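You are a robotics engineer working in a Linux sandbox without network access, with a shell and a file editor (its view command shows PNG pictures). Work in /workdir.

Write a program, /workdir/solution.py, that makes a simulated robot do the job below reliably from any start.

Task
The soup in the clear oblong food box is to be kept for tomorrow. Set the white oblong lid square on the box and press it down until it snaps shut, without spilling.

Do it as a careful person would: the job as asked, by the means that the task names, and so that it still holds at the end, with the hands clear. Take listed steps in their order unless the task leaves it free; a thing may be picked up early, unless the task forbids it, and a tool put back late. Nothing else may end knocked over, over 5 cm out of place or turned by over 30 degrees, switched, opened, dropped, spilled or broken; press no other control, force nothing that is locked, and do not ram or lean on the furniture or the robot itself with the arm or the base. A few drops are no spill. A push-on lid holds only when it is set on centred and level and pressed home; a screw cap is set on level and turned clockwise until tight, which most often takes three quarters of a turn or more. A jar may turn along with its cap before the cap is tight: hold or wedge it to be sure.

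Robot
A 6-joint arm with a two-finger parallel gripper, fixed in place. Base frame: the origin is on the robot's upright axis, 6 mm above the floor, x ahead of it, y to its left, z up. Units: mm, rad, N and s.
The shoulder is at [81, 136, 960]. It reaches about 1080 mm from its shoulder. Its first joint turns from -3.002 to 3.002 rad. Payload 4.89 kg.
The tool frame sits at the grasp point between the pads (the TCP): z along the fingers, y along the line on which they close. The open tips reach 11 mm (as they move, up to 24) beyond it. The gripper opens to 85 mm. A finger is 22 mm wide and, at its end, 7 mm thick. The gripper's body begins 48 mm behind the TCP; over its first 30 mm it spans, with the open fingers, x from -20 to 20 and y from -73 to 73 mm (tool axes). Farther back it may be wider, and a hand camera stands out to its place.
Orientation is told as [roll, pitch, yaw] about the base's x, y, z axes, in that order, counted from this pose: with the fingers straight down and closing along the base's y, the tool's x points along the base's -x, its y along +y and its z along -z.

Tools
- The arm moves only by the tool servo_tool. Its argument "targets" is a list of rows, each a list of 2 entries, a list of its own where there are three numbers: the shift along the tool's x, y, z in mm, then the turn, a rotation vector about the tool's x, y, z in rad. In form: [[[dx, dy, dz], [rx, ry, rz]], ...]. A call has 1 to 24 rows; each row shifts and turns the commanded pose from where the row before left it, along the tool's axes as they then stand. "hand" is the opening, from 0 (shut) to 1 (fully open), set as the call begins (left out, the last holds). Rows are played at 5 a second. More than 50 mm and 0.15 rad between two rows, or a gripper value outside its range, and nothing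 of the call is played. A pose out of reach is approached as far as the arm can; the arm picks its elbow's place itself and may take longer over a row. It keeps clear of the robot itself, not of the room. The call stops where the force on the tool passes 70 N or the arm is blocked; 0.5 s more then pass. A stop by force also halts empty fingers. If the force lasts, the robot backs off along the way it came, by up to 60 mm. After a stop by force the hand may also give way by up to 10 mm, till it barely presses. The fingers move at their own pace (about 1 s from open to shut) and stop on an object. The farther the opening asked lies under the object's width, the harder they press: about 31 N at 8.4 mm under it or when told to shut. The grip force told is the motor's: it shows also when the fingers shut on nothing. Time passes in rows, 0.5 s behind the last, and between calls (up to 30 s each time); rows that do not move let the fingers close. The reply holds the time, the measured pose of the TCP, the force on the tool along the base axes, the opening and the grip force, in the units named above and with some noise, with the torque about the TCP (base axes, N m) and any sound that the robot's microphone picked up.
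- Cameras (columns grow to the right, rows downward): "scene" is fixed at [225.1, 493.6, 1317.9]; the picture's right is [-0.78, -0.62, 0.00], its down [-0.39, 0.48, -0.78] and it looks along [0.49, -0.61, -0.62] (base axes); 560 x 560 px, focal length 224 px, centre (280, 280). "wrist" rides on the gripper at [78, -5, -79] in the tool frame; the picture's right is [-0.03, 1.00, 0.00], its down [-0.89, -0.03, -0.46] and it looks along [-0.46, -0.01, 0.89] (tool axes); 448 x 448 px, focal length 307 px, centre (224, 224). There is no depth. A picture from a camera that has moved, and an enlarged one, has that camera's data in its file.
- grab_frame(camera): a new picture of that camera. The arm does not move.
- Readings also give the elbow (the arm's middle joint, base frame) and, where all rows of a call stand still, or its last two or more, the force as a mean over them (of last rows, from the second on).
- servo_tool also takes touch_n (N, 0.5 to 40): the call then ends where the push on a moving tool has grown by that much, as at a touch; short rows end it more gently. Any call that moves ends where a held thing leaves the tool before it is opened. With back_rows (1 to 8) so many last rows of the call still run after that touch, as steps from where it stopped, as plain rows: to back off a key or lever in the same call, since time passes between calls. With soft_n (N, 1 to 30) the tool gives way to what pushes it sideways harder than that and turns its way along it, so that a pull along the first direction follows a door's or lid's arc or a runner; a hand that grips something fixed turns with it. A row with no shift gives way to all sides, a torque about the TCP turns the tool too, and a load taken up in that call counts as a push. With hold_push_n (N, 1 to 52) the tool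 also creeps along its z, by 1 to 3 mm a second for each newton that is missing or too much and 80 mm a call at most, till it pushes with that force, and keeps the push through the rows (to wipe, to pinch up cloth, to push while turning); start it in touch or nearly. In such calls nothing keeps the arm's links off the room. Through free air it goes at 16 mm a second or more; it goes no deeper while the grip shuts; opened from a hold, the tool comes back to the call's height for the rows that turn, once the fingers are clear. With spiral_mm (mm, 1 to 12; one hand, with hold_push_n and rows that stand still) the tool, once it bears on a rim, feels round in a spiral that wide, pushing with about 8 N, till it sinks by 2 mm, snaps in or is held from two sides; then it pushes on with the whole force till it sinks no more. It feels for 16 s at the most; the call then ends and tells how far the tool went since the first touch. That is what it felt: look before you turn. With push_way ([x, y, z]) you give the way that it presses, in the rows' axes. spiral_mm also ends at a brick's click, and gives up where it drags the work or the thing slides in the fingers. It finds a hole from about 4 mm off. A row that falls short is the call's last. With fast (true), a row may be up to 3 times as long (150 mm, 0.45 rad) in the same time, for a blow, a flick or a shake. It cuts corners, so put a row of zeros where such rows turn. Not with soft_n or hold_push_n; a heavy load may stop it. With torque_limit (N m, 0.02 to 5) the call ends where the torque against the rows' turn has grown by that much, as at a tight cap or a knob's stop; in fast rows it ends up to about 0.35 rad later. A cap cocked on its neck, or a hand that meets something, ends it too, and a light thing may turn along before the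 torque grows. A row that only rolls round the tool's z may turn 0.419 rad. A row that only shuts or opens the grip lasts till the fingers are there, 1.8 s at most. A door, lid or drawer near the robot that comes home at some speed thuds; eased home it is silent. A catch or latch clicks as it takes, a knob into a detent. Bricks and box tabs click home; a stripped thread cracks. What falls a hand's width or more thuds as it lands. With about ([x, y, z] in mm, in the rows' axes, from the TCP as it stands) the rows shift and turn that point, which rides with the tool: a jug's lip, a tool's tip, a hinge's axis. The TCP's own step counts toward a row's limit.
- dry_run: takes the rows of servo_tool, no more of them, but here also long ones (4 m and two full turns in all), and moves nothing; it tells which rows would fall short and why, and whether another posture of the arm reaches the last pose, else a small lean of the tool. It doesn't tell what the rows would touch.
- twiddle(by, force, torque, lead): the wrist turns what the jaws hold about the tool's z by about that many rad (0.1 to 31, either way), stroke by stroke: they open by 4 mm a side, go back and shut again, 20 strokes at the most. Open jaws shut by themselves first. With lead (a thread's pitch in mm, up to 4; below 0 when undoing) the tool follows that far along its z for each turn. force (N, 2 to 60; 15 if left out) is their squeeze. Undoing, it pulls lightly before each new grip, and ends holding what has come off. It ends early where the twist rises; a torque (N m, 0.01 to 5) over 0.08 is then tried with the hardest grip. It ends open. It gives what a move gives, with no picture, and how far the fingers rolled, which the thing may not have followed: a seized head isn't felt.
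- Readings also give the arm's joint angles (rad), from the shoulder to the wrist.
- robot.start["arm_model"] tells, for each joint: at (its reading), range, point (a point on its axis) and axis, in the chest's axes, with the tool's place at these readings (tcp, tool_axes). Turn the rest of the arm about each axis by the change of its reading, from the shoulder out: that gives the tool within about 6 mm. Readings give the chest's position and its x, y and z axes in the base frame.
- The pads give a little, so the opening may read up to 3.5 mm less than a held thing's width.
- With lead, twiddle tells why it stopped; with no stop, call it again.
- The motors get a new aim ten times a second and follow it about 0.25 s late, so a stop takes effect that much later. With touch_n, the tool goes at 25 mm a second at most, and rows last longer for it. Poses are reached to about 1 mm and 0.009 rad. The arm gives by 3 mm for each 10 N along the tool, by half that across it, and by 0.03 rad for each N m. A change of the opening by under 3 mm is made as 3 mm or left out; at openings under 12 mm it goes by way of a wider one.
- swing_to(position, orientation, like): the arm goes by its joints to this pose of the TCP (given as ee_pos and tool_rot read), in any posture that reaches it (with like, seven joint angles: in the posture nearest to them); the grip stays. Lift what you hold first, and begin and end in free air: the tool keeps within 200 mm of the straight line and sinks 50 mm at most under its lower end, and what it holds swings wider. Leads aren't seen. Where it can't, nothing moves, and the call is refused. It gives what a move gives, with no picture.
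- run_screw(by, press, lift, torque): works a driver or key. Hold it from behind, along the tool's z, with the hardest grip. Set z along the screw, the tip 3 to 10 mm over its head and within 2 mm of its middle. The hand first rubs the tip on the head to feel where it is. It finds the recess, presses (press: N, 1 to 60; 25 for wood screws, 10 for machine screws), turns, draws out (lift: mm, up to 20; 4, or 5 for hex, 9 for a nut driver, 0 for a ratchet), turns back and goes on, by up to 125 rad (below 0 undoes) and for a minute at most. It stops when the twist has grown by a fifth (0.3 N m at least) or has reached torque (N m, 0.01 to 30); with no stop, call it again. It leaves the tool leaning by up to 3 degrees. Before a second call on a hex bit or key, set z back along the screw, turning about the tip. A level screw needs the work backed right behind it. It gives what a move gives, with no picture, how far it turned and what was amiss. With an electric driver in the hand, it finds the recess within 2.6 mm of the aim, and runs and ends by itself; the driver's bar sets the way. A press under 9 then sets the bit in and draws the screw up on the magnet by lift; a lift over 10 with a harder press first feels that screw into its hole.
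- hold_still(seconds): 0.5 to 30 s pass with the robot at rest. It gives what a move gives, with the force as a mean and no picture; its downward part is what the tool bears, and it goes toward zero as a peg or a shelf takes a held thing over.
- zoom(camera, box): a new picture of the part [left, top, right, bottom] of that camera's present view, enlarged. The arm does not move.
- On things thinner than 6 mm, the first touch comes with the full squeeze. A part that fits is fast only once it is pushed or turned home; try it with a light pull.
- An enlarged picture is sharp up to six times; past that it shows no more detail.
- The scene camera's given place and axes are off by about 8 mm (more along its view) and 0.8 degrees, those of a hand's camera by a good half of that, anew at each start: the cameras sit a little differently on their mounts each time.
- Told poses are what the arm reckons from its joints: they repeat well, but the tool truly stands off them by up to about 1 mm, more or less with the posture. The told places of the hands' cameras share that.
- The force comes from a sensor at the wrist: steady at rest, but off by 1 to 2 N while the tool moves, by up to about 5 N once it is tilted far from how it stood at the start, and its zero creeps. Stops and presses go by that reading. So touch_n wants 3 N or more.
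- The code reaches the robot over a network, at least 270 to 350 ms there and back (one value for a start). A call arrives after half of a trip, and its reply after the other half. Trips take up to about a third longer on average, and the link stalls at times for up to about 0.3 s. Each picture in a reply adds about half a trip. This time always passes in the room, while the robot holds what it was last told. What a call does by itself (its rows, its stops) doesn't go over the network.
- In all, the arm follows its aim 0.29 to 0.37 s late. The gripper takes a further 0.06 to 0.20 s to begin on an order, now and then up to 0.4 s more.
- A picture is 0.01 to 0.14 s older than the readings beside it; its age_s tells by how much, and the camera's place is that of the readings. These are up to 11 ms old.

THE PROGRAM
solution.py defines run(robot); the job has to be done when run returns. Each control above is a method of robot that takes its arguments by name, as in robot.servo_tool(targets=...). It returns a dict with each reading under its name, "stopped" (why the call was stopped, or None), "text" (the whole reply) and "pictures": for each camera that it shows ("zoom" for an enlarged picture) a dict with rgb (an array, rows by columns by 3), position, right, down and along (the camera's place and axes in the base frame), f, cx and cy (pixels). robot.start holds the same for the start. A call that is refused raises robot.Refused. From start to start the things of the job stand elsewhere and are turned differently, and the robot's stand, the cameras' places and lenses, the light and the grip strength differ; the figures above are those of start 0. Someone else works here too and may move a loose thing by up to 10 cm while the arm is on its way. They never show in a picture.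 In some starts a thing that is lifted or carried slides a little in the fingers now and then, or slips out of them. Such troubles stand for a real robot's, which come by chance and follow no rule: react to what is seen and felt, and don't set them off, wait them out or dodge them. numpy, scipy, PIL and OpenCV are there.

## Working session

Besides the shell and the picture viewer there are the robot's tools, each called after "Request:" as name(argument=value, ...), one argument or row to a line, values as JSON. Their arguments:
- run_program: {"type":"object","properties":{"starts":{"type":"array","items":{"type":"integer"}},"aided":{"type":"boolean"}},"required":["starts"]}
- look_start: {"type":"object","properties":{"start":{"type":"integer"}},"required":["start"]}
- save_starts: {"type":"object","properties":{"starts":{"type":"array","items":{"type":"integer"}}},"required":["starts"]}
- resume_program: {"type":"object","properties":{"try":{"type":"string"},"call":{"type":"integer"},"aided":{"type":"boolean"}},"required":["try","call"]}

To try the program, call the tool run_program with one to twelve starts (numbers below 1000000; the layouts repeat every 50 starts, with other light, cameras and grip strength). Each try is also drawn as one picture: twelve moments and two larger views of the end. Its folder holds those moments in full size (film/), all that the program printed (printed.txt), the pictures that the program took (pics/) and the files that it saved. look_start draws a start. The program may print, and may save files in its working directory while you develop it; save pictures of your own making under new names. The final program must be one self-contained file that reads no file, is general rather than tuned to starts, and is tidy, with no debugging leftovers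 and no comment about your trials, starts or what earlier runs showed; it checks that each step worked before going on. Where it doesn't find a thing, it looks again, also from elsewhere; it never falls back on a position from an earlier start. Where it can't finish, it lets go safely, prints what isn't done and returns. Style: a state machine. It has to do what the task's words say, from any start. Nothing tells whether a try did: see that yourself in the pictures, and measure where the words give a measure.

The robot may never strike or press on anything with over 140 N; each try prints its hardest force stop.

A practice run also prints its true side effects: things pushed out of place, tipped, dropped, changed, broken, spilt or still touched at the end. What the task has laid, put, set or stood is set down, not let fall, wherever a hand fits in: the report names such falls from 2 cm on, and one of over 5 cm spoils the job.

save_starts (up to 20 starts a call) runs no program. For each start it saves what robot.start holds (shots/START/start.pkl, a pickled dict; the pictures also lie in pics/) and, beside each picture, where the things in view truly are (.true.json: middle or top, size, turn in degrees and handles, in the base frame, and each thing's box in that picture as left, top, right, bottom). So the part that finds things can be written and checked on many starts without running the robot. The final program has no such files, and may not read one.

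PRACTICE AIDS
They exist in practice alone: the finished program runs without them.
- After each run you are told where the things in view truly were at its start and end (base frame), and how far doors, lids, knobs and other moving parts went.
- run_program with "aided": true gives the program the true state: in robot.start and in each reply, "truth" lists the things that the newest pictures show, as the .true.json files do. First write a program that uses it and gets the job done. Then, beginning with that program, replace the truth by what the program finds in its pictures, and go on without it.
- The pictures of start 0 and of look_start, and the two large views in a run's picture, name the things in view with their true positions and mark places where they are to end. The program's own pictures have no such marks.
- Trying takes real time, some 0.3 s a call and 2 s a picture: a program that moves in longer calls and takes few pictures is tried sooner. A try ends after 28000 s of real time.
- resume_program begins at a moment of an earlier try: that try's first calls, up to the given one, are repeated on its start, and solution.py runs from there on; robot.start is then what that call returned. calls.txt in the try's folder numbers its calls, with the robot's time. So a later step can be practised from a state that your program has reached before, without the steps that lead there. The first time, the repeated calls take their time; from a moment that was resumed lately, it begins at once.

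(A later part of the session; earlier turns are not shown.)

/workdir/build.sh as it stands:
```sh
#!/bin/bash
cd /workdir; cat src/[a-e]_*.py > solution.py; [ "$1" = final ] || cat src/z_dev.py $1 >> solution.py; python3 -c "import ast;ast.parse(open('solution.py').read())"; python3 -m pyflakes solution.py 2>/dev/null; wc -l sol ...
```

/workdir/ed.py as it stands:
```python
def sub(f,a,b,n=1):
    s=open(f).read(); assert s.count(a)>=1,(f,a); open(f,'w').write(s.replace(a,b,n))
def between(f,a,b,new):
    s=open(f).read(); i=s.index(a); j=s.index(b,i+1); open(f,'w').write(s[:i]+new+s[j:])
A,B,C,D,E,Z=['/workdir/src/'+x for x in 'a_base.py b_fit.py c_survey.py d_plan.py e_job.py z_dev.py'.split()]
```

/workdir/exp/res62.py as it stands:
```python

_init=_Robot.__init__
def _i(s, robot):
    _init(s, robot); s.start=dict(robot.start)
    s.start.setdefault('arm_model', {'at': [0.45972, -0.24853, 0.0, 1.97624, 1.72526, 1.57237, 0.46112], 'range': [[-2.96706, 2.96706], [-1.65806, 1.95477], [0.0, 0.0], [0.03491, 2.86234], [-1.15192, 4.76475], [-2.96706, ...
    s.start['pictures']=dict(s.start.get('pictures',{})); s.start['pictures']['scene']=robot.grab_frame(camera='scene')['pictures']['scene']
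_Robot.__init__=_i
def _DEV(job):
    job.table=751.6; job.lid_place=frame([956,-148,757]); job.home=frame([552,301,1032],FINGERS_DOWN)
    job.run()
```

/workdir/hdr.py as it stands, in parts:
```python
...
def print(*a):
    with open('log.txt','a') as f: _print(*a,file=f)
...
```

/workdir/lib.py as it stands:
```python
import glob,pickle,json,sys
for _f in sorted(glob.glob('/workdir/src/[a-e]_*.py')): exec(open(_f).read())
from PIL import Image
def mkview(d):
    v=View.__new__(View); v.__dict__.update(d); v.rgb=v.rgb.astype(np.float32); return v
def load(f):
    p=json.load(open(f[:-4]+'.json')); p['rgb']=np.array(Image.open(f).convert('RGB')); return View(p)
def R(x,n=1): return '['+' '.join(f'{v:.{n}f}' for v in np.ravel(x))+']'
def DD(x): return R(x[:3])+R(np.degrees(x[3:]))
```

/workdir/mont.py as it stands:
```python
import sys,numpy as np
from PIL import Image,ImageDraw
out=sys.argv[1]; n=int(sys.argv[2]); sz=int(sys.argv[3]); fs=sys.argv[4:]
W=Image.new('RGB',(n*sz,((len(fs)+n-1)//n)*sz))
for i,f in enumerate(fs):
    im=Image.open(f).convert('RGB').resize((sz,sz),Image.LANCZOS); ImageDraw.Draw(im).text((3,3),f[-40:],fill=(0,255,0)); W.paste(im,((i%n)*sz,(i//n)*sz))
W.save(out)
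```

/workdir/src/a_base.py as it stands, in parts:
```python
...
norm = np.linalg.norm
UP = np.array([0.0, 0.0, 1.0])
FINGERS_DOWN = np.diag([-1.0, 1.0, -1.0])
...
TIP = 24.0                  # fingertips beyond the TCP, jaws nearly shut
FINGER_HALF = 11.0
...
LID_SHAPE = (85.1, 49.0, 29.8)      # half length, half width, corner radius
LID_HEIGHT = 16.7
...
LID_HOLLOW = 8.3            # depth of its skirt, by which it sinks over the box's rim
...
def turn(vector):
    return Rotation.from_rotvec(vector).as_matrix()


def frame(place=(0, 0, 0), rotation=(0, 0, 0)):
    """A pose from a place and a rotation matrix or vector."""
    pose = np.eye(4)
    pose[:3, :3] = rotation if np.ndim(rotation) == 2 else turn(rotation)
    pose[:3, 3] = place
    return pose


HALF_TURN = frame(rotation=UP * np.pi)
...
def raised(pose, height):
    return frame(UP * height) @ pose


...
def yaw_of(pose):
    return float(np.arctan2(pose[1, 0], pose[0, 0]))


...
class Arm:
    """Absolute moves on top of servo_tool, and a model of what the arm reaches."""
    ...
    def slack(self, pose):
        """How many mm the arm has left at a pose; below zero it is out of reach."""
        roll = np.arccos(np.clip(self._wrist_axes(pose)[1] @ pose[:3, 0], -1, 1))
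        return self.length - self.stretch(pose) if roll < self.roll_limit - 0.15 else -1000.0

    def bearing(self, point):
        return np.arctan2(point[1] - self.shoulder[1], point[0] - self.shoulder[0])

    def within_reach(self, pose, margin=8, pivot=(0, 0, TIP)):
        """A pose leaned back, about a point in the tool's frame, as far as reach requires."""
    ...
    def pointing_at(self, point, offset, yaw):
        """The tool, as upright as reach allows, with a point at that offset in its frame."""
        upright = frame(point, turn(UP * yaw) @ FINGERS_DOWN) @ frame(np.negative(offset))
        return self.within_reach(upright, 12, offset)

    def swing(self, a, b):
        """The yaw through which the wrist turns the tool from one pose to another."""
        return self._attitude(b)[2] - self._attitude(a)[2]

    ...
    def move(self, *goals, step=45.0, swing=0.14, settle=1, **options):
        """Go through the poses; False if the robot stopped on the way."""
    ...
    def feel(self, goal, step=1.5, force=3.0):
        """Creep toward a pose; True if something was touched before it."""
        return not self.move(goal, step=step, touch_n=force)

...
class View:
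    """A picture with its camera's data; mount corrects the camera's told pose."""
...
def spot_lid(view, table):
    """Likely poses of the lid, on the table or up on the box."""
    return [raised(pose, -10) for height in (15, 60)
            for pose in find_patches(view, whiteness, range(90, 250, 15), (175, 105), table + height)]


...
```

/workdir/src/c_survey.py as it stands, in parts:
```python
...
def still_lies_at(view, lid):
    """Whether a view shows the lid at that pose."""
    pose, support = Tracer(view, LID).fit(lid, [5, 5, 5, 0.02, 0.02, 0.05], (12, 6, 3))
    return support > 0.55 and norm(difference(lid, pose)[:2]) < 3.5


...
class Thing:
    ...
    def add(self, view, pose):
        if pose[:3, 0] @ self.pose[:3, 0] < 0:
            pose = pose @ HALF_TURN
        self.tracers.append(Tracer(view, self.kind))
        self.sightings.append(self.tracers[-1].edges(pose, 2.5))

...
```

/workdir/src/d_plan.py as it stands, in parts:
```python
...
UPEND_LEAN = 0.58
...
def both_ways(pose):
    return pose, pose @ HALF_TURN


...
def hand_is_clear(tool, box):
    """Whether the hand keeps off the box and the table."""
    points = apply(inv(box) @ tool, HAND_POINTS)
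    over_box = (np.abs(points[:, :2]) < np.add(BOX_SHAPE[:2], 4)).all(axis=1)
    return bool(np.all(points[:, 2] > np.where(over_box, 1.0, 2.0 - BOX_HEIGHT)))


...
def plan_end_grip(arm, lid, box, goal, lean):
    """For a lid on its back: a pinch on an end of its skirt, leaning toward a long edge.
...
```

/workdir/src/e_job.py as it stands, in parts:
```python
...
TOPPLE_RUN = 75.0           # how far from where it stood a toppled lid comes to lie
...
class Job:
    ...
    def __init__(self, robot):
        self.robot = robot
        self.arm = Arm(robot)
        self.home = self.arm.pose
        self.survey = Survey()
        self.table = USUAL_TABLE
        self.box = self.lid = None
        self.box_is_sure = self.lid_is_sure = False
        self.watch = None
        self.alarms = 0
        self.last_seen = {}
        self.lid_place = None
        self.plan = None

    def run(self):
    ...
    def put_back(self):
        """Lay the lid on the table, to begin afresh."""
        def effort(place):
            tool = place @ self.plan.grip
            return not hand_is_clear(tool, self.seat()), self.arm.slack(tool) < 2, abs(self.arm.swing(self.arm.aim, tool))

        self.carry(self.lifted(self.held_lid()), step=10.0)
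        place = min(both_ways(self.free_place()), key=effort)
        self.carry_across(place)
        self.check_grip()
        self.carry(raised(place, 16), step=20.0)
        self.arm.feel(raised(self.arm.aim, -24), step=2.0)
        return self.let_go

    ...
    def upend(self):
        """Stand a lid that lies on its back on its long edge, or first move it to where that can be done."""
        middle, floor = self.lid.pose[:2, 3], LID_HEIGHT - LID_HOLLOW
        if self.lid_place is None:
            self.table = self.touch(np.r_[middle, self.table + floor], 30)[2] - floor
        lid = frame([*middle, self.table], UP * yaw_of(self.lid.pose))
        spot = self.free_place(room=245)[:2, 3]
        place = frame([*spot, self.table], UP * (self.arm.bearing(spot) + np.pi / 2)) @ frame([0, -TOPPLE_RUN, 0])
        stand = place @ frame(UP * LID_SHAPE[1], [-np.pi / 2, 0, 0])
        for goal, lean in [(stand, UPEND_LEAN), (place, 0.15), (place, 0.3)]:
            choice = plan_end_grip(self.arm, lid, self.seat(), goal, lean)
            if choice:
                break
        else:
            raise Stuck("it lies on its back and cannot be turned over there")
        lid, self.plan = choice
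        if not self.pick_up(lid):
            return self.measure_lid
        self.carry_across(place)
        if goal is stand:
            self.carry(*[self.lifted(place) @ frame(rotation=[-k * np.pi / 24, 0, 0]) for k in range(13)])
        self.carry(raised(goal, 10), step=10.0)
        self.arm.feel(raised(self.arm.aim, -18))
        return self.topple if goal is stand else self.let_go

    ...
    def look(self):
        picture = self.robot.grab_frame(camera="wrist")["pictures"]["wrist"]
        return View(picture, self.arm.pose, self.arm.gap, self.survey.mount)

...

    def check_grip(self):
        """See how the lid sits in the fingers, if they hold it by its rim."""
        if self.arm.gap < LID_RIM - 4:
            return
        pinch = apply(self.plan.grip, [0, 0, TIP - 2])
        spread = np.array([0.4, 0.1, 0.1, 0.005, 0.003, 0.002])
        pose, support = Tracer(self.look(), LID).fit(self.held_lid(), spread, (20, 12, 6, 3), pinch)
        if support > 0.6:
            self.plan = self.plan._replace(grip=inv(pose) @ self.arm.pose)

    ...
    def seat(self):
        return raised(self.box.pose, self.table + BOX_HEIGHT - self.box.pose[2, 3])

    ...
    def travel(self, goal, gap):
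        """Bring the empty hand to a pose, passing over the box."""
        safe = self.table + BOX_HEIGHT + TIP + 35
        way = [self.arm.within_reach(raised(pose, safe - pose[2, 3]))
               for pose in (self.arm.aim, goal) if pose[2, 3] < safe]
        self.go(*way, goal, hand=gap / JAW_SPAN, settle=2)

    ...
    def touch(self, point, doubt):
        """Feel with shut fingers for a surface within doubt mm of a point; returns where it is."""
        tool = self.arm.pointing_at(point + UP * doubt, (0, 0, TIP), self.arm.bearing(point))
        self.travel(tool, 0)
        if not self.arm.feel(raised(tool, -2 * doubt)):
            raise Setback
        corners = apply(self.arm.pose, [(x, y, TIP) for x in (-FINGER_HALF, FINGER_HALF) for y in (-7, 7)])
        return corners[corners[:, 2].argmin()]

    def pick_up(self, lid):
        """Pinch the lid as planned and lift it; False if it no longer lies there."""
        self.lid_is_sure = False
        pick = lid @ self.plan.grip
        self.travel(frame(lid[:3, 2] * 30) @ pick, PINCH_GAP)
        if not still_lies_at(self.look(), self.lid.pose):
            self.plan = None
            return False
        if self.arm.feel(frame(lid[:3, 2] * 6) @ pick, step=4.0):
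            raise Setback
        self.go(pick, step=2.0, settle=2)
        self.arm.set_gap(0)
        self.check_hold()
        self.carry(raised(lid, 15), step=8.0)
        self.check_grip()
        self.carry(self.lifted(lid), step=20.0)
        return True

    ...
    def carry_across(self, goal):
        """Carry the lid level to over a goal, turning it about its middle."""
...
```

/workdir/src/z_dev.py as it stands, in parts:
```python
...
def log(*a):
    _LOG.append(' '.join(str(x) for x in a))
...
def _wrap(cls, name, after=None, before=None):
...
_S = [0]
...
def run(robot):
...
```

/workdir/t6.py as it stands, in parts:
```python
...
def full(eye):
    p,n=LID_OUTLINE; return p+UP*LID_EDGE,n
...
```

```bash
cd /workdir && cat > t14.py <<'EOF'
from lib import *
class Rb: pass
rb=Rb(); rb.start=pickle.load(open('shots/12/start.pkl','rb')); arm=Arm(rb)
table=751.6
box=frame([902,138,table+60.5],UP*np.radians(44)); lid=frame([962,20,table],UP*np.radians(45))
spot=np.array([956,-148.])
lying=frame([*spot,table],UP*(arm.bearing(spot)+np.pi/2)); place=lying@frame([0,-75,0]); stand=place@frame(UP*49,[-np.pi/2,0,0])
for name,goal,lean in [('stand',stand,.58),('place',place,.15),('lying',lying,.15),('lying2',lying@HALF_TURN,.15),('lying2',lying@HALF_TURN,.3)]:
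    height = LID_HEIGHT - LID_HOLLOW + FINGER_HALF * np.sin(lean) + 1.5
    print(name,lean)
    for pose, end, facing in itertools.product(both_ways(lid), (1, -1), (np.pi / 2, -np.pi / 2)):
        rotation = turn([lean, 0, 0]) @ turn(UP * facing) @ FINGERS_DOWN
        grip = frame([end * LID_SHAPE[0], 0, height], rotation) @ frame([0, 0, -TIP])
        tools = [pose @ grip, raised(pose, 35) @ grip, goal @ grip]
        print('  ',end,round(facing,1),[(int(arm.slack(t)),hand_is_clear(t,box)) for t in tools])
EOF
python3 t14.py
```

```text
stand 0.58
   1 1.6 [(-154, True), (-158, True), (-1000, True)]
   1 -1.6 [(-154, True), (-158, True), (127, True)]
   -1 1.6 [(-46, True), (-50, True), (-1000, True)]
   -1 -1.6 [(-46, True), (-50, True), (129, True)]
   1 1.6 [(176, True), (176, True), (-1000, True)]
   1 -1.6 [(176, True), (176, True), (127, True)]
   -1 1.6 [(40, False), (39, True), (-1000, True)]
   -1 -1.6 [(40, False), (39, True), (129, True)]
place 0.15
   1 1.6 [(-69, True), (-73, True), (-1000, True)]
   1 -1.6 [(-69, True), (-73, True), (-105, True)]
   -1 1.6 [(49, True), (45, True), (-1000, True)]
   -1 -1.6 [(49, True), (45, True), (-105, True)]
   1 1.6 [(111, True), (107, True), (-1000, True)]
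   1 -1.6 [(111, True), (107, True), (-105, True)]
   -1 1.6 [(-16, True), (-19, True), (-1000, True)]
   -1 -1.6 [(-16, True), (-19, True), (-105, True)]
lying 0.15
   1 1.6 [(-69, True), (-73, True), (-1000, True)]
   1 -1.6 [(-69, True), (-73, True), (-30, True)]
   -1 1.6 [(49, True), (45, True), (-1000, True)]
   -1 -1.6 [(49, True), (45, True), (-30, True)]
   1 1.6 [(111, True), (107, True), (-1000, True)]
   1 -1.6 [(111, True), (107, True), (-30, True)]
   -1 1.6 [(-16, True), (-19, True), (-1000, True)]
   -1 -1.6 [(-16, True), (-19, True), (-30, True)]
lying2 0.15
   1 1.6 [(-69, True), (-73, True), (51, True)]
   1 -1.6 [(-69, True), (-73, True), (51, True)]
   -1 1.6 [(49, True), (45, True), (51, True)]
   -1 -1.6 [(49, True), (45, True), (-1000, True)]
   1 1.6 [(111, True), (107, True), (51, True)]
   1 -1.6 [(111, True), (107, True), (51, True)]
   -1 1.6 [(-16, True), (-19, True), (51, True)]
   -1 -1.6 [(-16, True), (-19, True), (-1000, True)]
lying2 0.3
   1 1.6 [(-98, True), (-102, True), (88, True)]
   1 -1.6 [(-98, True), (-102, True), (88, True)]
   -1 1.6 [(16, True), (11, True), (88, True)]
   -1 -1.6 [(16, True), (11, True), (-1000, True)]
   1 1.6 [(138, True), (135, True), (88, True)]
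   1 -1.6 [(138, True), (135, True), (88, True)]
   -1 1.6 [(6, True), (4, True), (88, True)]
   -1 -1.6 [(6, True), (4, True), (-1000, True)]
```

```bash
cd /workdir && cat > t14.py <<'EOF'
from lib import *
class Rb: pass
rng=np.random.default_rng(0); tot=Counter()
for s in range(30):
    rb=Rb(); rb.start=pickle.load(open(f'shots/{s}/start.pkl','rb')); arm=Arm(rb)
    T={t['name']:t for f in glob.glob(f'shots/{s}/pics/*.true.json') for t in json.load(open(f))['things']}
    b=T['food box']; box=frame(np.add(b['centre'],[0,0,30.2]),UP*np.radians(b['yaw'])); table=box[2,3]-60.5
    l=spot_lid(View(rb.start['pictures']['scene']),table)[0]
    away=l[:2,3]-box[:2,3]; spot=l[:2,3]+away*max(0,245/norm(away)-1)
    lying=frame([*spot,table],UP*(arm.bearing(spot)+np.pi/2)); place=lying@frame([0,-75,0]); stand=place@frame(UP*49,[-np.pi/2,0,0])
    c=Counter()
    for k in range(40):
        a=np.arctan2(away[1],away[0])+rng.normal(0,.6); p=box[:2,3]+rng.uniform(125,200)*np.array([np.cos(a),np.sin(a)])
        lid=frame([*p,table],UP*rng.uniform(0,np.pi))
        for name,goal,lean in [('stand',stand,.58),('l15',lying@HALF_TURN,.15),('l30',lying@HALF_TURN,.3),('l58',lying@HALF_TURN,.58),('none',None,0)]:
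            if goal is None or plan_end_grip(arm,lid,box,goal,lean): c[name]+=1; break
    print(s,dict(c),'then',bool(plan_end_grip(arm,lying,box,stand,.58)), bool(plan_end_grip(arm,lying@frame(rotation=UP*.3),box,stand,.58)), bool(plan_end_grip(arm,lying@frame(rotation=UP*-.3),box,stand,.58))); tot+=c
print(tot, arm.roll_limit)
EOF
python3 t14.py
```

```text
0 {'stand': 35, 'l58': 1, 'l15': 1, 'none': 2, 'l30': 1} then True True True
1 {'stand': 35, 'l15': 4, 'none': 1} then True True True
2 {'stand': 34, 'l15': 2, 'none': 4} then True True True
3 {'stand': 29, 'none': 1, 'l30': 2, 'l15': 6, 'l58': 2} then False True True
4 {'stand': 36, 'l30': 1, 'l15': 2, 'none': 1} then True True True
5 {'stand': 31, 'none': 2, 'l15': 7} then True True True
6 {'stand': 35, 'l15': 5} then True True True
7 {'stand': 36, 'l15': 4} then True True True
8 {'stand': 31, 'none': 4, 'l15': 5} then True True True
9 {'stand': 30, 'l15': 6, 'none': 3, 'l30': 1} then True True True
10 {'stand': 33, 'l15': 6, 'none': 1} then True True True
11 {'stand': 31, 'l15': 4, 'none': 5} then False True True
12 {'stand': 30, 'l15': 9, 'none': 1} then True True True
13 {'stand': 29, 'l15': 8, 'l30': 1, 'none': 2} then True True True
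14 {'stand': 33, 'l15': 6, 'none': 1} then True True True
15 {'stand': 31, 'none': 3, 'l15': 6} then False True True
16 {'stand': 36, 'l15': 4} then True True True
17 {'l15': 9, 'stand': 29, 'none': 2} then True True True
18 {'stand': 30, 'l15': 5, 'none': 5} then False True True
19 {'l15': 2, 'stand': 37, 'none': 1} then True True True
20 {'stand': 32, 'none': 2, 'l15': 4, 'l30': 2} then True True True
21 {'stand': 33, 'none': 2, 'l58': 1, 'l15': 4} then True True True
22 {'l15': 5, 'stand': 33, 'none': 2} then False True True
23 {'none': 4, 'stand': 27, 'l30': 8, 'l58': 1} then False True True
24 {'stand': 35, 'l15': 4, 'l30': 1} then True True True
25 {'stand': 31, 'l15': 5, 'none': 4} then True True True
26 {'l30': 13, 'stand': 26, 'none': 1} then False True True
27 {'stand': 33, 'l15': 7} then True True True
28 {'l15': 5, 'stand': 32, 'l30': 1, 'l58': 1, 'none': 1} then True True True
29 {'stand': 30, 'l15': 10} then True True True
Counter({'stand': 963, 'l15': 145, 'none': 55, 'l30': 31, 'l58': 6}) 3.05433
```

```bash
cd /workdir && cat > /tmp/e.py <<'EOF'
from ed import *
between(E,'''        place = frame([*spot, self.table], UP * (self.arm.bearing(spot) + np.pi / 2))''','''            choice = plan_end_grip''',
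'''        across = frame([*spot, self.table], UP * (self.arm.bearing(spot) + np.pi / 2))
        place = across @ frame([0, -TOPPLE_RUN, 0])
        stand = place @ frame(UP * LID_SHAPE[1], [-np.pi / 2, 0, 0])
        handy = across @ frame(rotation=UP * (np.pi + 0.4))
        for goal, lean in [(stand, UPEND_LEAN), (handy, 0.15), (handy, 0.3), (handy, UPEND_LEAN)]:
''')
sub(E,'''        self.carry_across(place)
        if goal is stand:
''','''        self.carry_across(place if goal is stand else handy)
        if goal is stand:
''')
EOF
PYTHONPATH=. python3 /tmp/e.py && grep -n "def upend" -A28 src/e_job.py && ./build.sh exp/res62.py
```

```text
150:    def upend(self):
151-        """Stand a lid that lies on its back on its long edge, or first move it to where that can be done."""
152-        middle, floor = self.lid.pose[:2, 3], LID_HEIGHT - LID_HOLLOW
153-        if self.lid_place is None:
154-            self.table = self.touch(np.r_[middle, self.table + floor], 30)[2] - floor
155-        lid = frame([*middle, self.table], UP * yaw_of(self.lid.pose))
156-        spot = self.free_place(room=245)[:2, 3]
157-        across = frame([*spot, self.table], UP * (self.arm.bearing(spot) + np.pi / 2))
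158-        place = across @ frame([0, -TOPPLE_RUN, 0])
159-        stand = place @ frame(UP * LID_SHAPE[1], [-np.pi / 2, 0, 0])
160-        handy = across @ frame(rotation=UP * (np.pi + 0.4))
161-        for goal, lean in [(stand, UPEND_LEAN), (handy, 0.15), (handy, 0.3), (handy, UPEND_LEAN)]:
162-            choice = plan_end_grip(self.arm, lid, self.seat(), goal, lean)
163-            if choice:
164-                break
165-        else:
166-            raise Stuck("it lies on its back and cannot be turned over there")
167-        lid, self.plan = choice
168-        if not self.pick_up(lid):
169-            return self.measure_lid
170-        self.carry_across(place if goal is stand else handy)
171-        if goal is stand:
172-            self.carry(*[self.lifted(place) @ frame(rotation=[-k * np.pi / 24, 0, 0]) for k in range(13)])
173-        self.carry(raised(goal, 10), step=10.0)
174-        self.arm.feel(raised(self.arm.aim, -18))
175-        return self.topple if goal is stand else self.let_go
176-
177-    def topple(self):
178-        """Let the standing lid go, reach over it and tip it onto its hollow side."""
1164 solution.py
```

Request:
resume_program(
  try="027_start62",
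  call=78,
  aided=true,
)

```text
start 62: the program ran to its end; ended at 912 s after 308 calls; force stops 0; side effects: none; picture: runs/030_start62/film.png
truly, at the start (base frame, mm): food box middle [902.0, 138.0, 781.0], turned 44.0 degrees
truly, at the end (base frame, mm): food box middle [902.0, 136.0, 781.0], turned 44.0 degrees; lid middle [902.0, 136.0, 811.0], turned 44.0 degrees
The lid is on the box and has snapped shut.
```

```bash
cd /workdir && grep -v "^    #" runs/030_start62/log.txt | cut -c1-170 | head -120
```

```text
measure_box #0 t=0
  take_in True box [901 139 781] tilt 0 err [0.7 -0.2 1.6] -0.1 slope [0.000 0.000] sup [1.00 0.99 0.97 0.99] M [-2.8 2.3 5.6][-0.3 0.1 0.0]
measure_lid #10 t=189.3
  take_in True lid [962 20 759] tilt 180 err [0.8 -0.9 5.1] -0.5 slope [0.002 -0.005] sup [0.81 0.80 0.80 0.80] M [-2.7 3.0 4.9][-0.3 0.1 0.0]
upend #19 t=211.6
measure_lid #21 t=216.2
  take_in True lid [962 20 759] tilt 180 err [0.7 -0.9 5.0] -0.5 slope [0.001 -0.008] sup [0.89 0.80 0.80 0.81] M [-2.5 3.2 5.0][-0.2 0.0 -0.0]
upend #29 t=236.0
measure_lid #31 t=240.6
  take_in True lid [962 20 759] tilt 180 err [0.9 -0.8 5.1] -0.5 slope [0.001 -0.007] sup [0.86 0.79 0.80 0.80] M [-2.5 3.0 5.1][-0.2 0.0 0.0]
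upend #39 t=260.4
measure_lid #41 t=265.1
  take_in True lid [962 20 759] tilt 180 err [0.8 -0.7 5.0] -0.5 slope [0.000 -0.009] sup [0.82 0.80 0.80 0.80] M [-2.5 2.9 5.2][-0.2 0.0 0.0]
upend #49 t=284.9
measure_lid #51 t=289.7
  take_in True lid [962 20 759] tilt 180 err [0.7 -1.0 4.5] -0.5 slope [0.004 -0.004] sup [0.90 0.80 0.80 0.80] M [-2.6 2.9 5.5][-0.2 0.1 0.0]
upend #59 t=309.4
measure_lid #61 t=314.1
  take_in True lid [962 20 759] tilt 180 err [0.8 -0.9 4.6] -0.5 slope [0.002 -0.003] sup [0.88 0.80 0.80 0.80] M [-2.6 3.0 5.6][-0.2 0.1 -0.0]
upend #69 t=333.8
measure_lid #71 t=338.6
  take_in True lid [962 20 759] tilt 180 err [0.7 -0.9 4.7] -0.4 slope [0.001 -0.006] sup [0.89 0.80 0.80 0.80] M [-2.5 3.1 5.5][-0.2 0.1 -0.1]
upend #79 t=358.3
measure_lid #81 t=363.1
  take_in True lid [962 20 759] tilt 180 err [0.7 -0.9 4.6] -0.4 slope [0.002 -0.008] sup [0.89 0.80 0.80 0.81] M [-2.5 3.2 5.5][-0.2 0.1 -0.0]
upend #89 t=382.8
measure_lid #91 t=387.6
  take_in True lid [962 20 759] tilt 180 err [0.9 -0.9 4.8] -0.4 slope [0.001 -0.005] sup [0.80 0.80 0.80 0.80] M [-2.5 3.2 5.4][-0.2 0.1 -0.0]
upend #99 t=407.3
measure_lid #101 t=412.1
  take_in True lid [962 20 759] tilt 180 err [0.8 -0.9 4.5] -0.4 slope [0.001 -0.006] sup [0.90 0.80 0.80 0.80] M [-2.5 3.3 5.6][-0.1 0.1 -0.0]
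upend #109 t=431.8
measure_lid #111 t=436.6
  take_in True lid [962 20 759] tilt 180 err [0.9 -0.8 4.3] -0.4 slope [0.001 -0.008] sup [0.82 0.80 0.80 0.81] M [-2.6 3.1 5.8][-0.2 0.1 -0.0]
upend #119 t=456.2
measure_lid #121 t=461.0
  take_in True lid [962 20 759] tilt 180 err [0.7 -1.0 4.2] -0.4 slope [0.004 -0.005] sup [0.89 0.80 0.80 0.81] M [-2.6 3.1 5.8][-0.1 0.1 -0.1]
upend #129 t=480.7
measure_lid #131 t=485.5
  take_in True lid [962 20 759] tilt 180 err [0.8 -1.0 3.9] -0.4 slope [0.004 -0.004] sup [0.91 0.80 0.80 0.80] M [-2.6 2.8 6.1][-0.2 0.1 -0.1]
upend #139 t=505.2
measure_lid #141 t=510.0
  take_in True lid [962 20 759] tilt 180 err [0.9 -0.7 4.2] -0.4 slope [-0.000 -0.007] sup [0.89 0.80 0.80 0.80] M [-2.5 2.9 6.0][-0.2 0.1 -0.1]
upend #149 t=529.7
measure_lid #151 t=534.5
  take_in True lid [962 20 759] tilt 180 err [0.7 -1.0 3.9] -0.4 slope [0.004 -0.002] sup [0.90 0.80 0.80 0.80] M [-2.6 2.8 6.1][-0.2 0.1 -0.0]
upend #159 t=554.3
measure_lid #161 t=559.1
  take_in True lid [962 20 759] tilt 180 err [0.7 -1.0 5.0] -0.4 slope [0.002 -0.005] sup [0.89 0.81 0.80 0.80] M [-2.5 3.3 5.1][-0.2 0.1 -0.0]
upend #169 t=578.7
measure_lid #171 t=583.5
  take_in True lid [962 20 759] tilt 180 err [0.9 -0.9 5.2] -0.4 slope [0.000 -0.010] sup [0.85 0.79 0.80 0.80] M [-2.7 3.3 5.1][-0.2 0.1 -0.0]
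upend #179 t=603.2
measure_lid #181 t=608.1
  take_in True lid [962 20 759] tilt 180 err [0.8 -0.7 5.2] -0.4 slope [0.000 -0.009] sup [0.83 0.80 0.80 0.80] M [-2.7 3.4 4.9][-0.2 0.1 -0.0]
upend #189 t=627.8
measure_lid #191 t=632.6
  take_in True lid [962 20 759] tilt 180 err [0.9 -0.7 4.9] -0.5 slope [0.000 -0.010] sup [0.85 0.79 0.80 0.80] M [-2.7 3.2 5.2][-0.2 0.1 -0.0]
upend #199 t=652.3
measure_lid #201 t=657.1
  take_in True lid [962 20 759] tilt 180 err [0.7 -1.1 4.9] -0.4 slope [0.006 -0.004] sup [0.90 0.80 0.80 0.81] M [-2.6 3.2 5.2][-0.2 0.1 -0.0]
upend #209 t=677.0
measure_lid #211 t=681.9
  take_in True lid [962 20 759] tilt 180 err [0.7 -0.9 4.9] -0.4 slope [0.002 -0.008] sup [0.91 0.79 0.80 0.80] M [-2.6 3.2 5.2][-0.2 0.1 -0.0]
upend #219 t=701.6
measure_lid #221 t=706.4
  take_in True lid [962 20 759] tilt 180 err [0.7 -1.0 5.0] -0.3 slope [0.003 -0.008] sup [0.91 0.80 0.80 0.81] M [-2.7 3.4 5.1][-0.2 0.1 -0.1]
upend #229 t=726.1
  grip change [0.0 -0.0 0.0][-0.0 0.0 0.0] share 1.0 gap 3.6 21.7 [961 19 774] tilt 179 err [1.6 -0.0 0.6] -0.5 slope [-0.000 -0.002]
  #242 STOP stopped in row 10: the force on the tool changed by as much as was ask [] [-3.5 4.9 -1.4]
topple #242 t=766.2
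measure_lid #246 t=777.6
  take_in True lid [945 -148 765] tilt 3 err [0.8 -0.6 0.7] -0.2 slope [0.059 -0.007] sup [1.00 1.00 1.00 1.00] M [-2.8 3.2 5.8][-0.1 0.1 -0.1]
feel_lid #254 t=794.4
  #256 STOP stopped in row 13: the force on the tool changed by as much as was ask [] [-0.3 -0.2 1.4]
  touch -0.1 over table 18.4 lean 0.0
  felt lid [945 -148 765] tilt 3 err [0.8 -0.6 0.1] -0.2 slope [0.059 -0.007] box [901 139 781] tilt 0 err [0.7 -0.1 1.2] -0.0 slope [0.000 0.000] dz 0.2 M [-2.7 3.0 6.2]
grasp #257 t=804.7
  box_unmoved True True 0
  plan (1, '[0.0 43.0 11.7]', '[0.00 -0.08]', 88, 99, -0.73) 0.0s
  grip change [-0.9 0.1 -0.5][0.5 -0.2 0.0] share 0.89 gap 12.0 25.9 [946 -148 778] tilt 3 err [0.7 -1.7 1.2] -0.1 slope [0.061 0.012]
bring_over #266 t=820.6
  grip change [-0.5 -0.1 0.0][-0.2 -0.1 0.0] share 0.85 gap 12.0 25.8 [902 140 841] tilt 1 err [0.1 -1.4 0.9] 0.1 slope [0.001 -0.000]
  box_unmoved True True 0
set_on #269 t=824.0
  #278 STOP stopped in row 5: the force on the tool changed by as much as was aske [] [-0.2 0.2 1.1]
  set at [-1.9 -3.4 -7.1][-0.0 -0.2 -0.1]
let_go #278 t=842.4
measure_lid #280 t=845.9
  take_in True lid [902 137 812] tilt 0 err [1.1 -1.3 0.5] -0.1 slope [0.000 0.000] sup [1.00 1.00 1.00 1.00] M [-2.7 2.7 6.1][-0.2 0.1 -0.1]
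press #288 t=866.6
  #290 STOP stopped in row 10: the force on the tool changed by as much as was ask [] [0.1 -0.1 1.4]
  touch 0.25 over table 65.4 lean 0.0
  #296 STOP None ['heard: snap'] [-4.3 -0.2 21.1]
measure_lid #298 t=890.5
  take_in True lid [902 136 811] tilt 0 err [1.1 -0.5 0.2] -0.1 slope [0.001 0.001] sup [1.00 1.00 1.00 1.00] M [-2.6 2.5 6.1][-0.2 0.1 -0.2]
finish #306 t=907.2
end 307 912.3
```

```bash
cd /workdir && cat ovg.py; ls runs/030_start62/pics | grep png | head -20 | tr '\n' ' '; sed -n 95,104p runs/030_start62/calls.txt; python3 mont.py /tmp/m.png 4 336 $(ls runs/030_start62/pics/*wrist.png | sed -n 7,14p)
```

```text
from lib import *
ims=[]
for a in sys.argv[1:]:
    f,k=a.split(':'); kind=BOX if k=='box' else LID; f='runs/'+f.replace('/','/pics/')+'_wrist.png'
    v=load(f); tr=Tracer(v,kind); im=v.rgb.astype(np.uint8).copy(); t=a
    for g in kind.spot(v,760):
        pose,q=kind.fit(tr,g); t+=f' {q:.2f} z{pose[2,3]:.0f}'
        for p in tr.trace(g,*tr.contour(g))[0][::2]: cv2.circle(im,tuple(int(x) for x in p+.5),1,(0,100,255),-1)
        for p in tr.trace(pose,*tr.contour(pose))[0][::2]: cv2.circle(im,tuple(int(x) for x in p+.5),1,(0,255,0),-1)
    cv2.putText(im,t,(2,440),0,.45,(255,255,0),1); ims.append(im)
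while len(ims)%4: ims.append(ims[0]*0)
cv2.imwrite('/tmp/m.png',np.vstack([np.hstack(ims[i:i+4]) for i in range(0,len(ims),4)])[...,::-1])
104_wrist.png 105_scene.png 106_scene.png 108_wrist.png 109_zoom.png 112_wrist.png 114_wrist.png 117_wrist.png 118_scene.png 120_wrist.png 123_wrist.png 125_wrist.png 128_wrist.png 130_wrist.png 132_wrist.png 135_wrist.png 137_wrist.png 139_wrist.png 142_wrist.png 144_wrist.png 95 206.1 s servo_tool
96 206.4 s grab_frame
97 211.6 s servo_tool
98 211.9 s grab_frame
99 216.2 s servo_tool
100 216.5 s grab_frame
101 220.1 s servo_tool
102 220.4 s grab_frame
103 225.2 s servo_tool
104 225.5 s grab_frame
```

View /tmp/m.png

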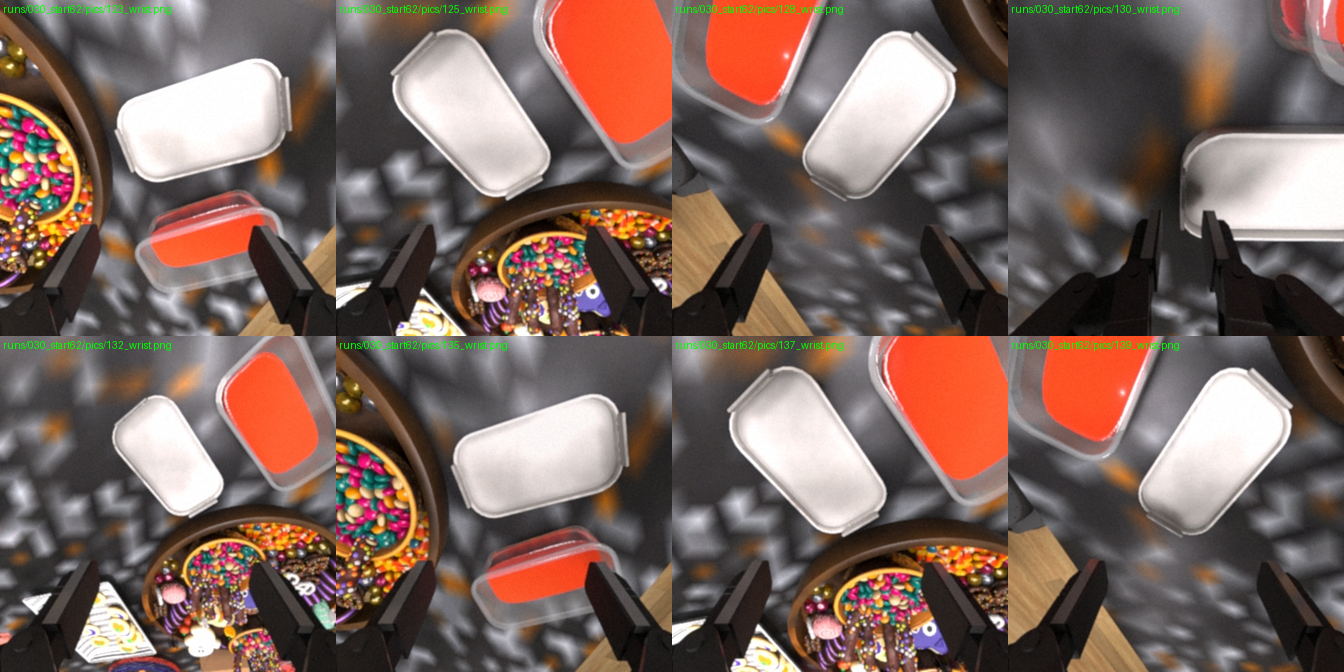

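```bash
cd /workdir && cat > /tmp/e.py <<'EOF'
from ed import *
sub(E,'''        self.lid_place = None
        self.plan = None
''','''        self.lid_place = self.doubted_place = None
        self.plan = None
        self.presses = 0
''')
sub(E,'''    def check_grip(self):
''','''    def lid_unmoved(self):
        """Whether the hand's camera shows the lid where it was measured, or it was measured there twice."""
        place = self.lid.pose[:2, 3]
        confirmed = self.doubted_place is not None and norm(place - self.doubted_place) < 3
        unmoved = confirmed or still_lies_at(self.look(), self.lid.pose)
        self.doubted_place = None if unmoved else place
        return unmoved

    def check_grip(self):
''')
sub(E,"if not still_lies_at(self.look(), self.lid.pose):","if not self.lid_unmoved():")
EOF
PYTHONPATH=. python3 /tmp/e.py && cat >> exp/res62.py <<'EOF'
_pe=plan_end_grip; _first=[1]
def plan_end_grip(arm, lid, box, goal, lean):
    if _first: _first.pop(); return None
    r=_pe(arm, lid, box, goal, lean); log('  end grip', lean, bool(r)); return r
EOF
./build.sh exp/res62.py
```

```text
1177 solution.py
```

Request:
resume_program(
  try="027_start62",
  call=78,
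  aided=true,
)

```text
start 62: the program ran to its end; ended at 461 s after 126 calls; force stops 0; side effects: none; picture: runs/031_start62/film.png
truly, at the start (base frame, mm): food box middle [902.0, 138.0, 781.0], turned 44.0 degrees
truly, at the end (base frame, mm): food box middle [902.0, 136.0, 781.0], turned 44.0 degrees; lid middle [902.0, 136.0, 811.0], turned 44.0 degrees
The lid is on the box and has snapped shut.
```

```bash
cd /workdir && grep -v "^    #" runs/031_start62/log.txt | cut -c1-170 | head -70
```

```text
measure_box #0 t=0
  take_in True box [901 139 781] tilt 0 err [0.7 -0.2 1.4] -0.1 slope [0.000 0.000] sup [1.00 0.97 0.96 0.99] M [-2.9 2.4 5.9][-0.3 0.1 0.0]
measure_lid #10 t=189.3
  take_in True lid [962 20 759] tilt 180 err [0.8 -0.9 5.8] -0.5 slope [0.002 -0.004] sup [0.81 0.80 0.80 0.80] M [-2.7 3.3 4.3][-0.3 0.1 0.0]
upend #19 t=211.6
  end grip 0.15 True
measure_lid #21 t=216.1
  take_in True lid [962 20 759] tilt 180 err [0.7 -0.9 5.2] -0.5 slope [0.001 -0.009] sup [0.91 0.79 0.80 0.81] M [-2.6 3.3 4.8][-0.2 0.1 0.0]
upend #29 t=236.0
  end grip 0.58 False
  end grip 0.15 True
  grip change [0.0 0.0 0.0][0.0 0.0 0.0] share 0.64 gap 3.6 21.5 [961 19 774] tilt 179 err [2.2 -0.0 0.5] -0.4 slope [0.002 0.000]
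  #38 STOP stopped in row 10: the force on the tool changed by as much as was ask [] [-0.3 0.6 1.0]
let_go #38 t=259.6
measure_lid #40 t=263.2
  take_in True lid [955 -149 759] tilt 180 err [0.8 0.4 6.3] 0.2 slope [-0.010 0.010] sup [0.80 0.79 0.78 0.84] M [-2.4 3.6 4.3][-0.2 0.0 -0.1]
upend #48 t=281.7
  end grip 0.58 True
  grip change [0.0 -0.0 0.0][-0.0 -0.0 -0.0] share 1.0 gap 2.9 21.0 [956 -146 774] tilt 180 err [0.2 -2.6 0.5] 0.3 slope [0.003 0.001]
  #60 STOP stopped in row 9: the force on the tool changed by as much as was aske [] [-3.7 4.7 -1.6]
topple #60 t=317.2
measure_lid #64 t=328.5
  take_in True lid [943 -150 765] tilt 3 err [0.8 -1.1 1.8] -0.3 slope [0.061 -0.005] sup [1.00 1.00 1.00 1.00] M [-2.5 3.4 4.9][-0.2 0.1 -0.1]
feel_lid #72 t=345.6
  #74 STOP stopped in row 12: the force on the tool changed by as much as was ask [] [0.0 -0.1 1.7]
  touch -1.24 over table 18.4 lean 0.0
  felt lid [943 -150 765] tilt 3 err [0.8 -1.1 0.2] -0.4 slope [0.061 -0.005] box [901 139 781] tilt 0 err [0.6 -0.2 1.0] -0.1 slope [0.000 0.000] dz -0.1 M [-2.4 2.9 6.4
grasp #75 t=355.6
  box_unmoved True True 0
  plan (1, '[0.0 43.0 11.7]', '[0.00 -0.08]', 89, 98, -0.74) 0.0s
  grip change [0.4 0.2 -0.5][0.5 0.1 -0.1] share 0.99 gap 12.0 25.6 [943 -150 778] tilt 3 err [0.5 -1.1 1.2] -0.7 slope [0.056 0.008]
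bring_over #84 t=371.7
  grip change [-0.1 -0.0 -0.1][-0.1 0.1 -0.2] share 0.95 gap 12.0 25.6 [901 140 842] tilt 1 err [0.8 -0.5 0.7] -0.1 slope [0.006 -0.001]
  box_unmoved True True 0
set_on #87 t=375.3
  #96 STOP stopped in row 5: the force on the tool changed by as much as was aske [] [0.0 0.7 0.7]
  set at [-2.3 -3.5 -7.7][0.2 0.0 0.0]
let_go #96 t=393.4
measure_lid #98 t=397.0
  take_in True lid [901 136 812] tilt 0 err [0.9 -0.9 0.2] 0.1 slope [-0.001 -0.000] sup [1.00 1.00 1.00 1.00] M [-2.4 2.8 6.3][-0.1 0.0 -0.0]
press #106 t=415.2
  #108 STOP stopped in row 10: the force on the tool changed by as much as was ask [] [0.2 -0.3 1.7]
  touch 0.59 over table 65.4 lean 0.0
  #114 STOP None ['heard: snap'] [-5.0 -0.6 20.3]
measure_lid #116 t=439.2
  take_in True lid [902 136 811] tilt 0 err [0.5 -1.1 0.1] 0.1 slope [0.001 -0.001] sup [1.00 1.00 1.00 1.00] M [-2.6 2.5 6.3][-0.2 0.1 -0.0]
finish #124 t=455.8
end 125 460.9
```

```bash
cd /workdir && python3 - <<'EOF'
import glob,json,collections
c=collections.Counter()
for f in glob.glob('shots/*/pics/*.true.json')+glob.glob('runs/*/**/*.true.json',recursive=True):
    for t in json.load(open(f))['things']:
        if t['name'] in('lid','food box'): c[t['name'],tuple(t.get('size',()))]+=1
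print(c); print(sorted(glob.glob('shots/*')))
EOF
./build.sh final; awk 'length>120{print FILENAME": "FNR": "length}' solution.py; python3 - <<'EOF'
import ast,re,collections
src=open('/workdir/solution.py').read()
words=collections.Counter(re.findall(r'[A-Za-z_]\w*',src))
t=ast.parse(src)
for n in ast.walk(t):
    names=[]
    if isinstance(n,(ast.FunctionDef,ast.ClassDef)): names=[n.name]
    elif isinstance(n,ast.Name) and isinstance(n.ctx,ast.Store): names=[n.id]
    elif isinstance(n,ast.Attribute) and isinstance(n.ctx,ast.Store): names=[n.attr]
    elif isinstance(n,ast.arg): names=[n.arg]
    for x in names:
        if words[x]<2: print('unused',x)
print(re.findall(r'\n{4,}',src))
EOF
grep -n "#" solution.py
```

```text
Counter({('food box', (162.0, 90.0, 61.0)): 140, ('lid', (170.0, 98.0, 17.0)): 26})
['shots/0', 'shots/1', 'shots/10', 'shots/11', 'shots/1100', 'shots/1102', 'shots/1103', 'shots/1111', 'shots/1113', 'shots/1115', 'shots/1121', 'shots/1123', 'shots/1125', 'shots/1127', 'shots/12', 'shots/13', 'shots/14', 'shots/15', 'shots/16', 'shots/17', 'shots/18', 'shots/19', 'shots/2', 'shots/20', 'shots/21', 'shots/22', 'shots/23', 'shots/24', 'shots/25', 'shots/26', 'shots/27', 'shots/28', 'shots/29', 'shots/3', 'shots/4', 'shots/5', 'shots/50', 'shots/51', 'shots/52', 'shots/53', 'shots/54', 'shots/55', 'shots/56', 'shots/57', 'shots/58', 'shots/59', 'shots/6', 'shots/60', 'shots/61', 'shots/62', 'shots/63', 'shots/64', 'shots/65', 'shots/66', 'shots/67', 'shots/68', 'shots/69', 'shots/7', 'shots/70', 'shots/71', 'shots/72', 'shots/73', 'shots/74', 'shots/75', 'shots/76', 'shots/77', 'shots/78', 'shots/79', 'shots/8', 'shots/9']
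1096 solution.py
solution.py: 836: 122
[]
26:TIP = 24.0                  # fingertips beyond the TCP, jaws nearly shut
28:USUAL_TABLE = 760.0         # only to aim the first look; heights are then measured
30:LID_SHAPE = (85.1, 49.0, 29.8)      # half length, half width, corner radius
32:LID_EDGE = 15.5             # height at which its top edge is rounded off
33:LID_FLOOR = 12.7            # floor of the recess above the skirt's lower edge
34:LID_RIM = 12.0              # width of the raised rim
35:LID_HOLLOW = 8.3            # depth of its skirt, by which it sinks over the box's rim
38:BOX_FLANGE = 3.0            # height of the outer face of its rim
42:# ---------------------------------------------------------------- geometry
119:# ---------------------------------------------------------------- the arm
248:# ---------------------------------------------------------------- finding things
605:# ---------------------------------------------------------------- planning
608:CARRY_HEIGHT = 22.0         # of the lid's skirt over the box's rim
612:# Steps that lead the lid on: the pinched side's shift toward the tab, outward and up, the lift of
613:# the other side (rad), the mm for each row, and whether a touch on the way means a miss.
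623:# Outer points of the nearly shut fingers, their links, the hand's body, its cameras and the wrist.
703:# ---------------------------------------------------------------- the job
705:FIRST_LOOK = (20, 0, 200)    # the thing's place in the tool's frame
706:# Closer looks: the tool's yaw from the arm's bearing, and the thing's place in the tool's frame.
709:LYING_TILT = 0.059          # the lid on a table stands on its tab
711:TOPPLE_RUN = 75.0           # how far from where it stood a toppled lid comes to lie
756:    # ---- states
819:            seat = raised(way[-1], seat[2, 3] - way[-1][2, 3])      # the box has slid along with the lid
928:    # ---- looking
997:    # ---- what is known
1032:    # ---- moving
```

```bash
cd /workdir && cat > /tmp/e.py <<'EOF'
from ed import *
sub(E,'''        self.lid_place = self.doubted_place = None
''','''        self.lid_place = None
        self.doubted_place = np.full(2, np.inf)
''')
between(E,'''        confirmed = self.doubted_place is not None''','''    def check_grip''','''        if norm(place - self.doubted_place) < 3 or still_lies_at(self.look(), self.lid.pose):
            return True
        self.doubted_place = place
        return False

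''')
sub(E,'''        """Feel with shut fingers for a surface within doubt mm of a point; returns where it is."""''',
'''        """Feel with shut fingers for the lid within doubt mm of a point; returns where it is."""''')
sub(E,'''        if not self.arm.feel(raised(tool, -2 * doubt)):''','''        if not (self.lid_unmoved() and self.arm.feel(raised(tool, -2 * doubt))):''')
sub(E,'''            return not hand_is_clear(tool, self.seat()), self.arm.slack(tool) < 2, abs(self.arm.swing(self.arm.aim, tool))
''','''            swing = abs(self.arm.swing(self.arm.aim, tool))
            return not hand_is_clear(tool, self.seat()), self.arm.slack(tool) < 2, swing
''')
EOF
PYTHONPATH=. python3 /tmp/e.py && cat >> src/z_dev.py <<'EOF'
_wrap(Job, 'lid_unmoved', after=lambda s, r, b: log('  lid_unmoved', r, round(_S[0], 2)))
EOF
cat > exp/move1.py <<'EOF'
def _DEV(job):
    rng=np.random.default_rng(int(job.arm.pose[0,3]*10+job.arm.pose[1,3]*100+1e5))
    def shove(thing, half, sign):
        p=thing.pose; c=np.r_[p[:2,3], job.table+(14 if half>46 else 25)]
        y=turn(UP*yaw_of(p))[:,1]; other=job.box.pose if thing is job.lid and half>46 else job.lid_place
        t=(other[:3,3]-p[:3,3]); y=y*np.sign(y[:2]@t[:2])*sign; d=rng.uniform(15,45)
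        back=job.arm.aim; gap=job.arm.gap
        P=lambda q: job.arm.pointing_at(q,(0,0,TIP),job.arm.bearing(q))
        job.travel(P(c-y*(half+25)+UP*70),0); job.arm.move(P(c-y*(half+25)),step=10.,touch_n=5.); job.arm.move(P(c-y*(half+8-d)),step=3.)
        job.arm.move(P(c-y*(half+28-d)),step=10.); job.travel(job.arm.within_reach(raised(back,30)),min(gap,85)); log('SHOVED',thing.kind.name,round(d))
    def once(name,f,n=1):
        o=getattr(job,name); k=[0]
        def g():
            k[0]+=1
            if k[0]==n: f()
            return o()
        g.__name__=name; setattr(job,name,g)
    once('feel_lid',lambda: shove(job.lid,49,1))
    once('grasp',lambda: shove(job.lid,49,-1))
    once('grasp',lambda: shove(job.box,45,1),3)
    once('press',lambda: shove(job.lid,45,-1))
    job.run()
EOF
./build.sh exp/move1.py
```

```text
1188 solution.py
```

Request:
run_program(
  starts=[101,106,109,113,117,121],
  aided=true,
)

```text
start 101: the program ran to its end; ended at 512 s after 225 calls; force stops 0; side effects: none; picture: runs/032_start101/film.png
truly, at the start (base frame, mm): food box middle [886.0, 95.0, 786.0], turned -10.0 degrees
truly, at the end (base frame, mm): food box middle [883.0, 108.0, 786.0], turned -7.0 degrees; lid middle [883.0, 108.0, 815.0], turned -7.0 degrees
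The lid is on the box and has snapped shut.

start 106: the program ran to its end; ended at 770 s after 342 calls; force stops 0; side effects: none; picture: runs/032_start106/film.png
truly, at the start (base frame, mm): food box middle [828.0, -66.0, 790.0], turned 165.0 degrees
truly, at the end (base frame, mm): food box middle [825.0, -61.0, 790.0], turned 170.0 degrees
The lid is on the box and has snapped shut.

start 109: the program ran to its end; ended at 470 s after 196 calls; force stops 0; side effects: none; picture: runs/032_start109/film.png
truly, at the start (base frame, mm): food box middle [913.0, -62.0, 788.0], turned -144.0 degrees
truly, at the end (base frame, mm): food box middle [905.0, -50.0, 788.0], turned -138.0 degrees
The lid is on the box and has snapped shut.

start 113: the program ran to its end; ended at 468 s after 204 calls; force stops 0; side effects: leftovers box was pushed out of place; picture: runs/032_start113/film.png
truly, at the start (base frame, mm): food box middle [930.0, 96.0, 786.0], turned 87.0 degrees
truly, at the end (base frame, mm): food box middle [1005.0, 96.0, 786.0], turned 92.0 degrees
The lid is on the box and has snapped shut.

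start 117: the program ran to its end; ended at 585 s after 248 calls; force stops 0; side effects: none; picture: runs/032_start117/film.png
truly, at the start (base frame, mm): food box middle [844.0, 194.0, 794.0], turned 137.0 degrees
truly, at the end (base frame, mm): food box middle [860.0, 211.0, 794.0], turned 130.0 degrees
The lid is on the box and has snapped shut.

start 121: the program ran to its end; ended at 478 s after 215 calls; force stops 0; side effects: none; picture: runs/032_start121/film.png
truly, at the start (base frame, mm): food box middle [913.0, 217.0, 796.0], turned 23.0 degrees
truly, at the end (base frame, mm): food box middle [909.0, 217.0, 796.0], turned 21.0 degrees
The lid is on the box and has snapped shut.
```

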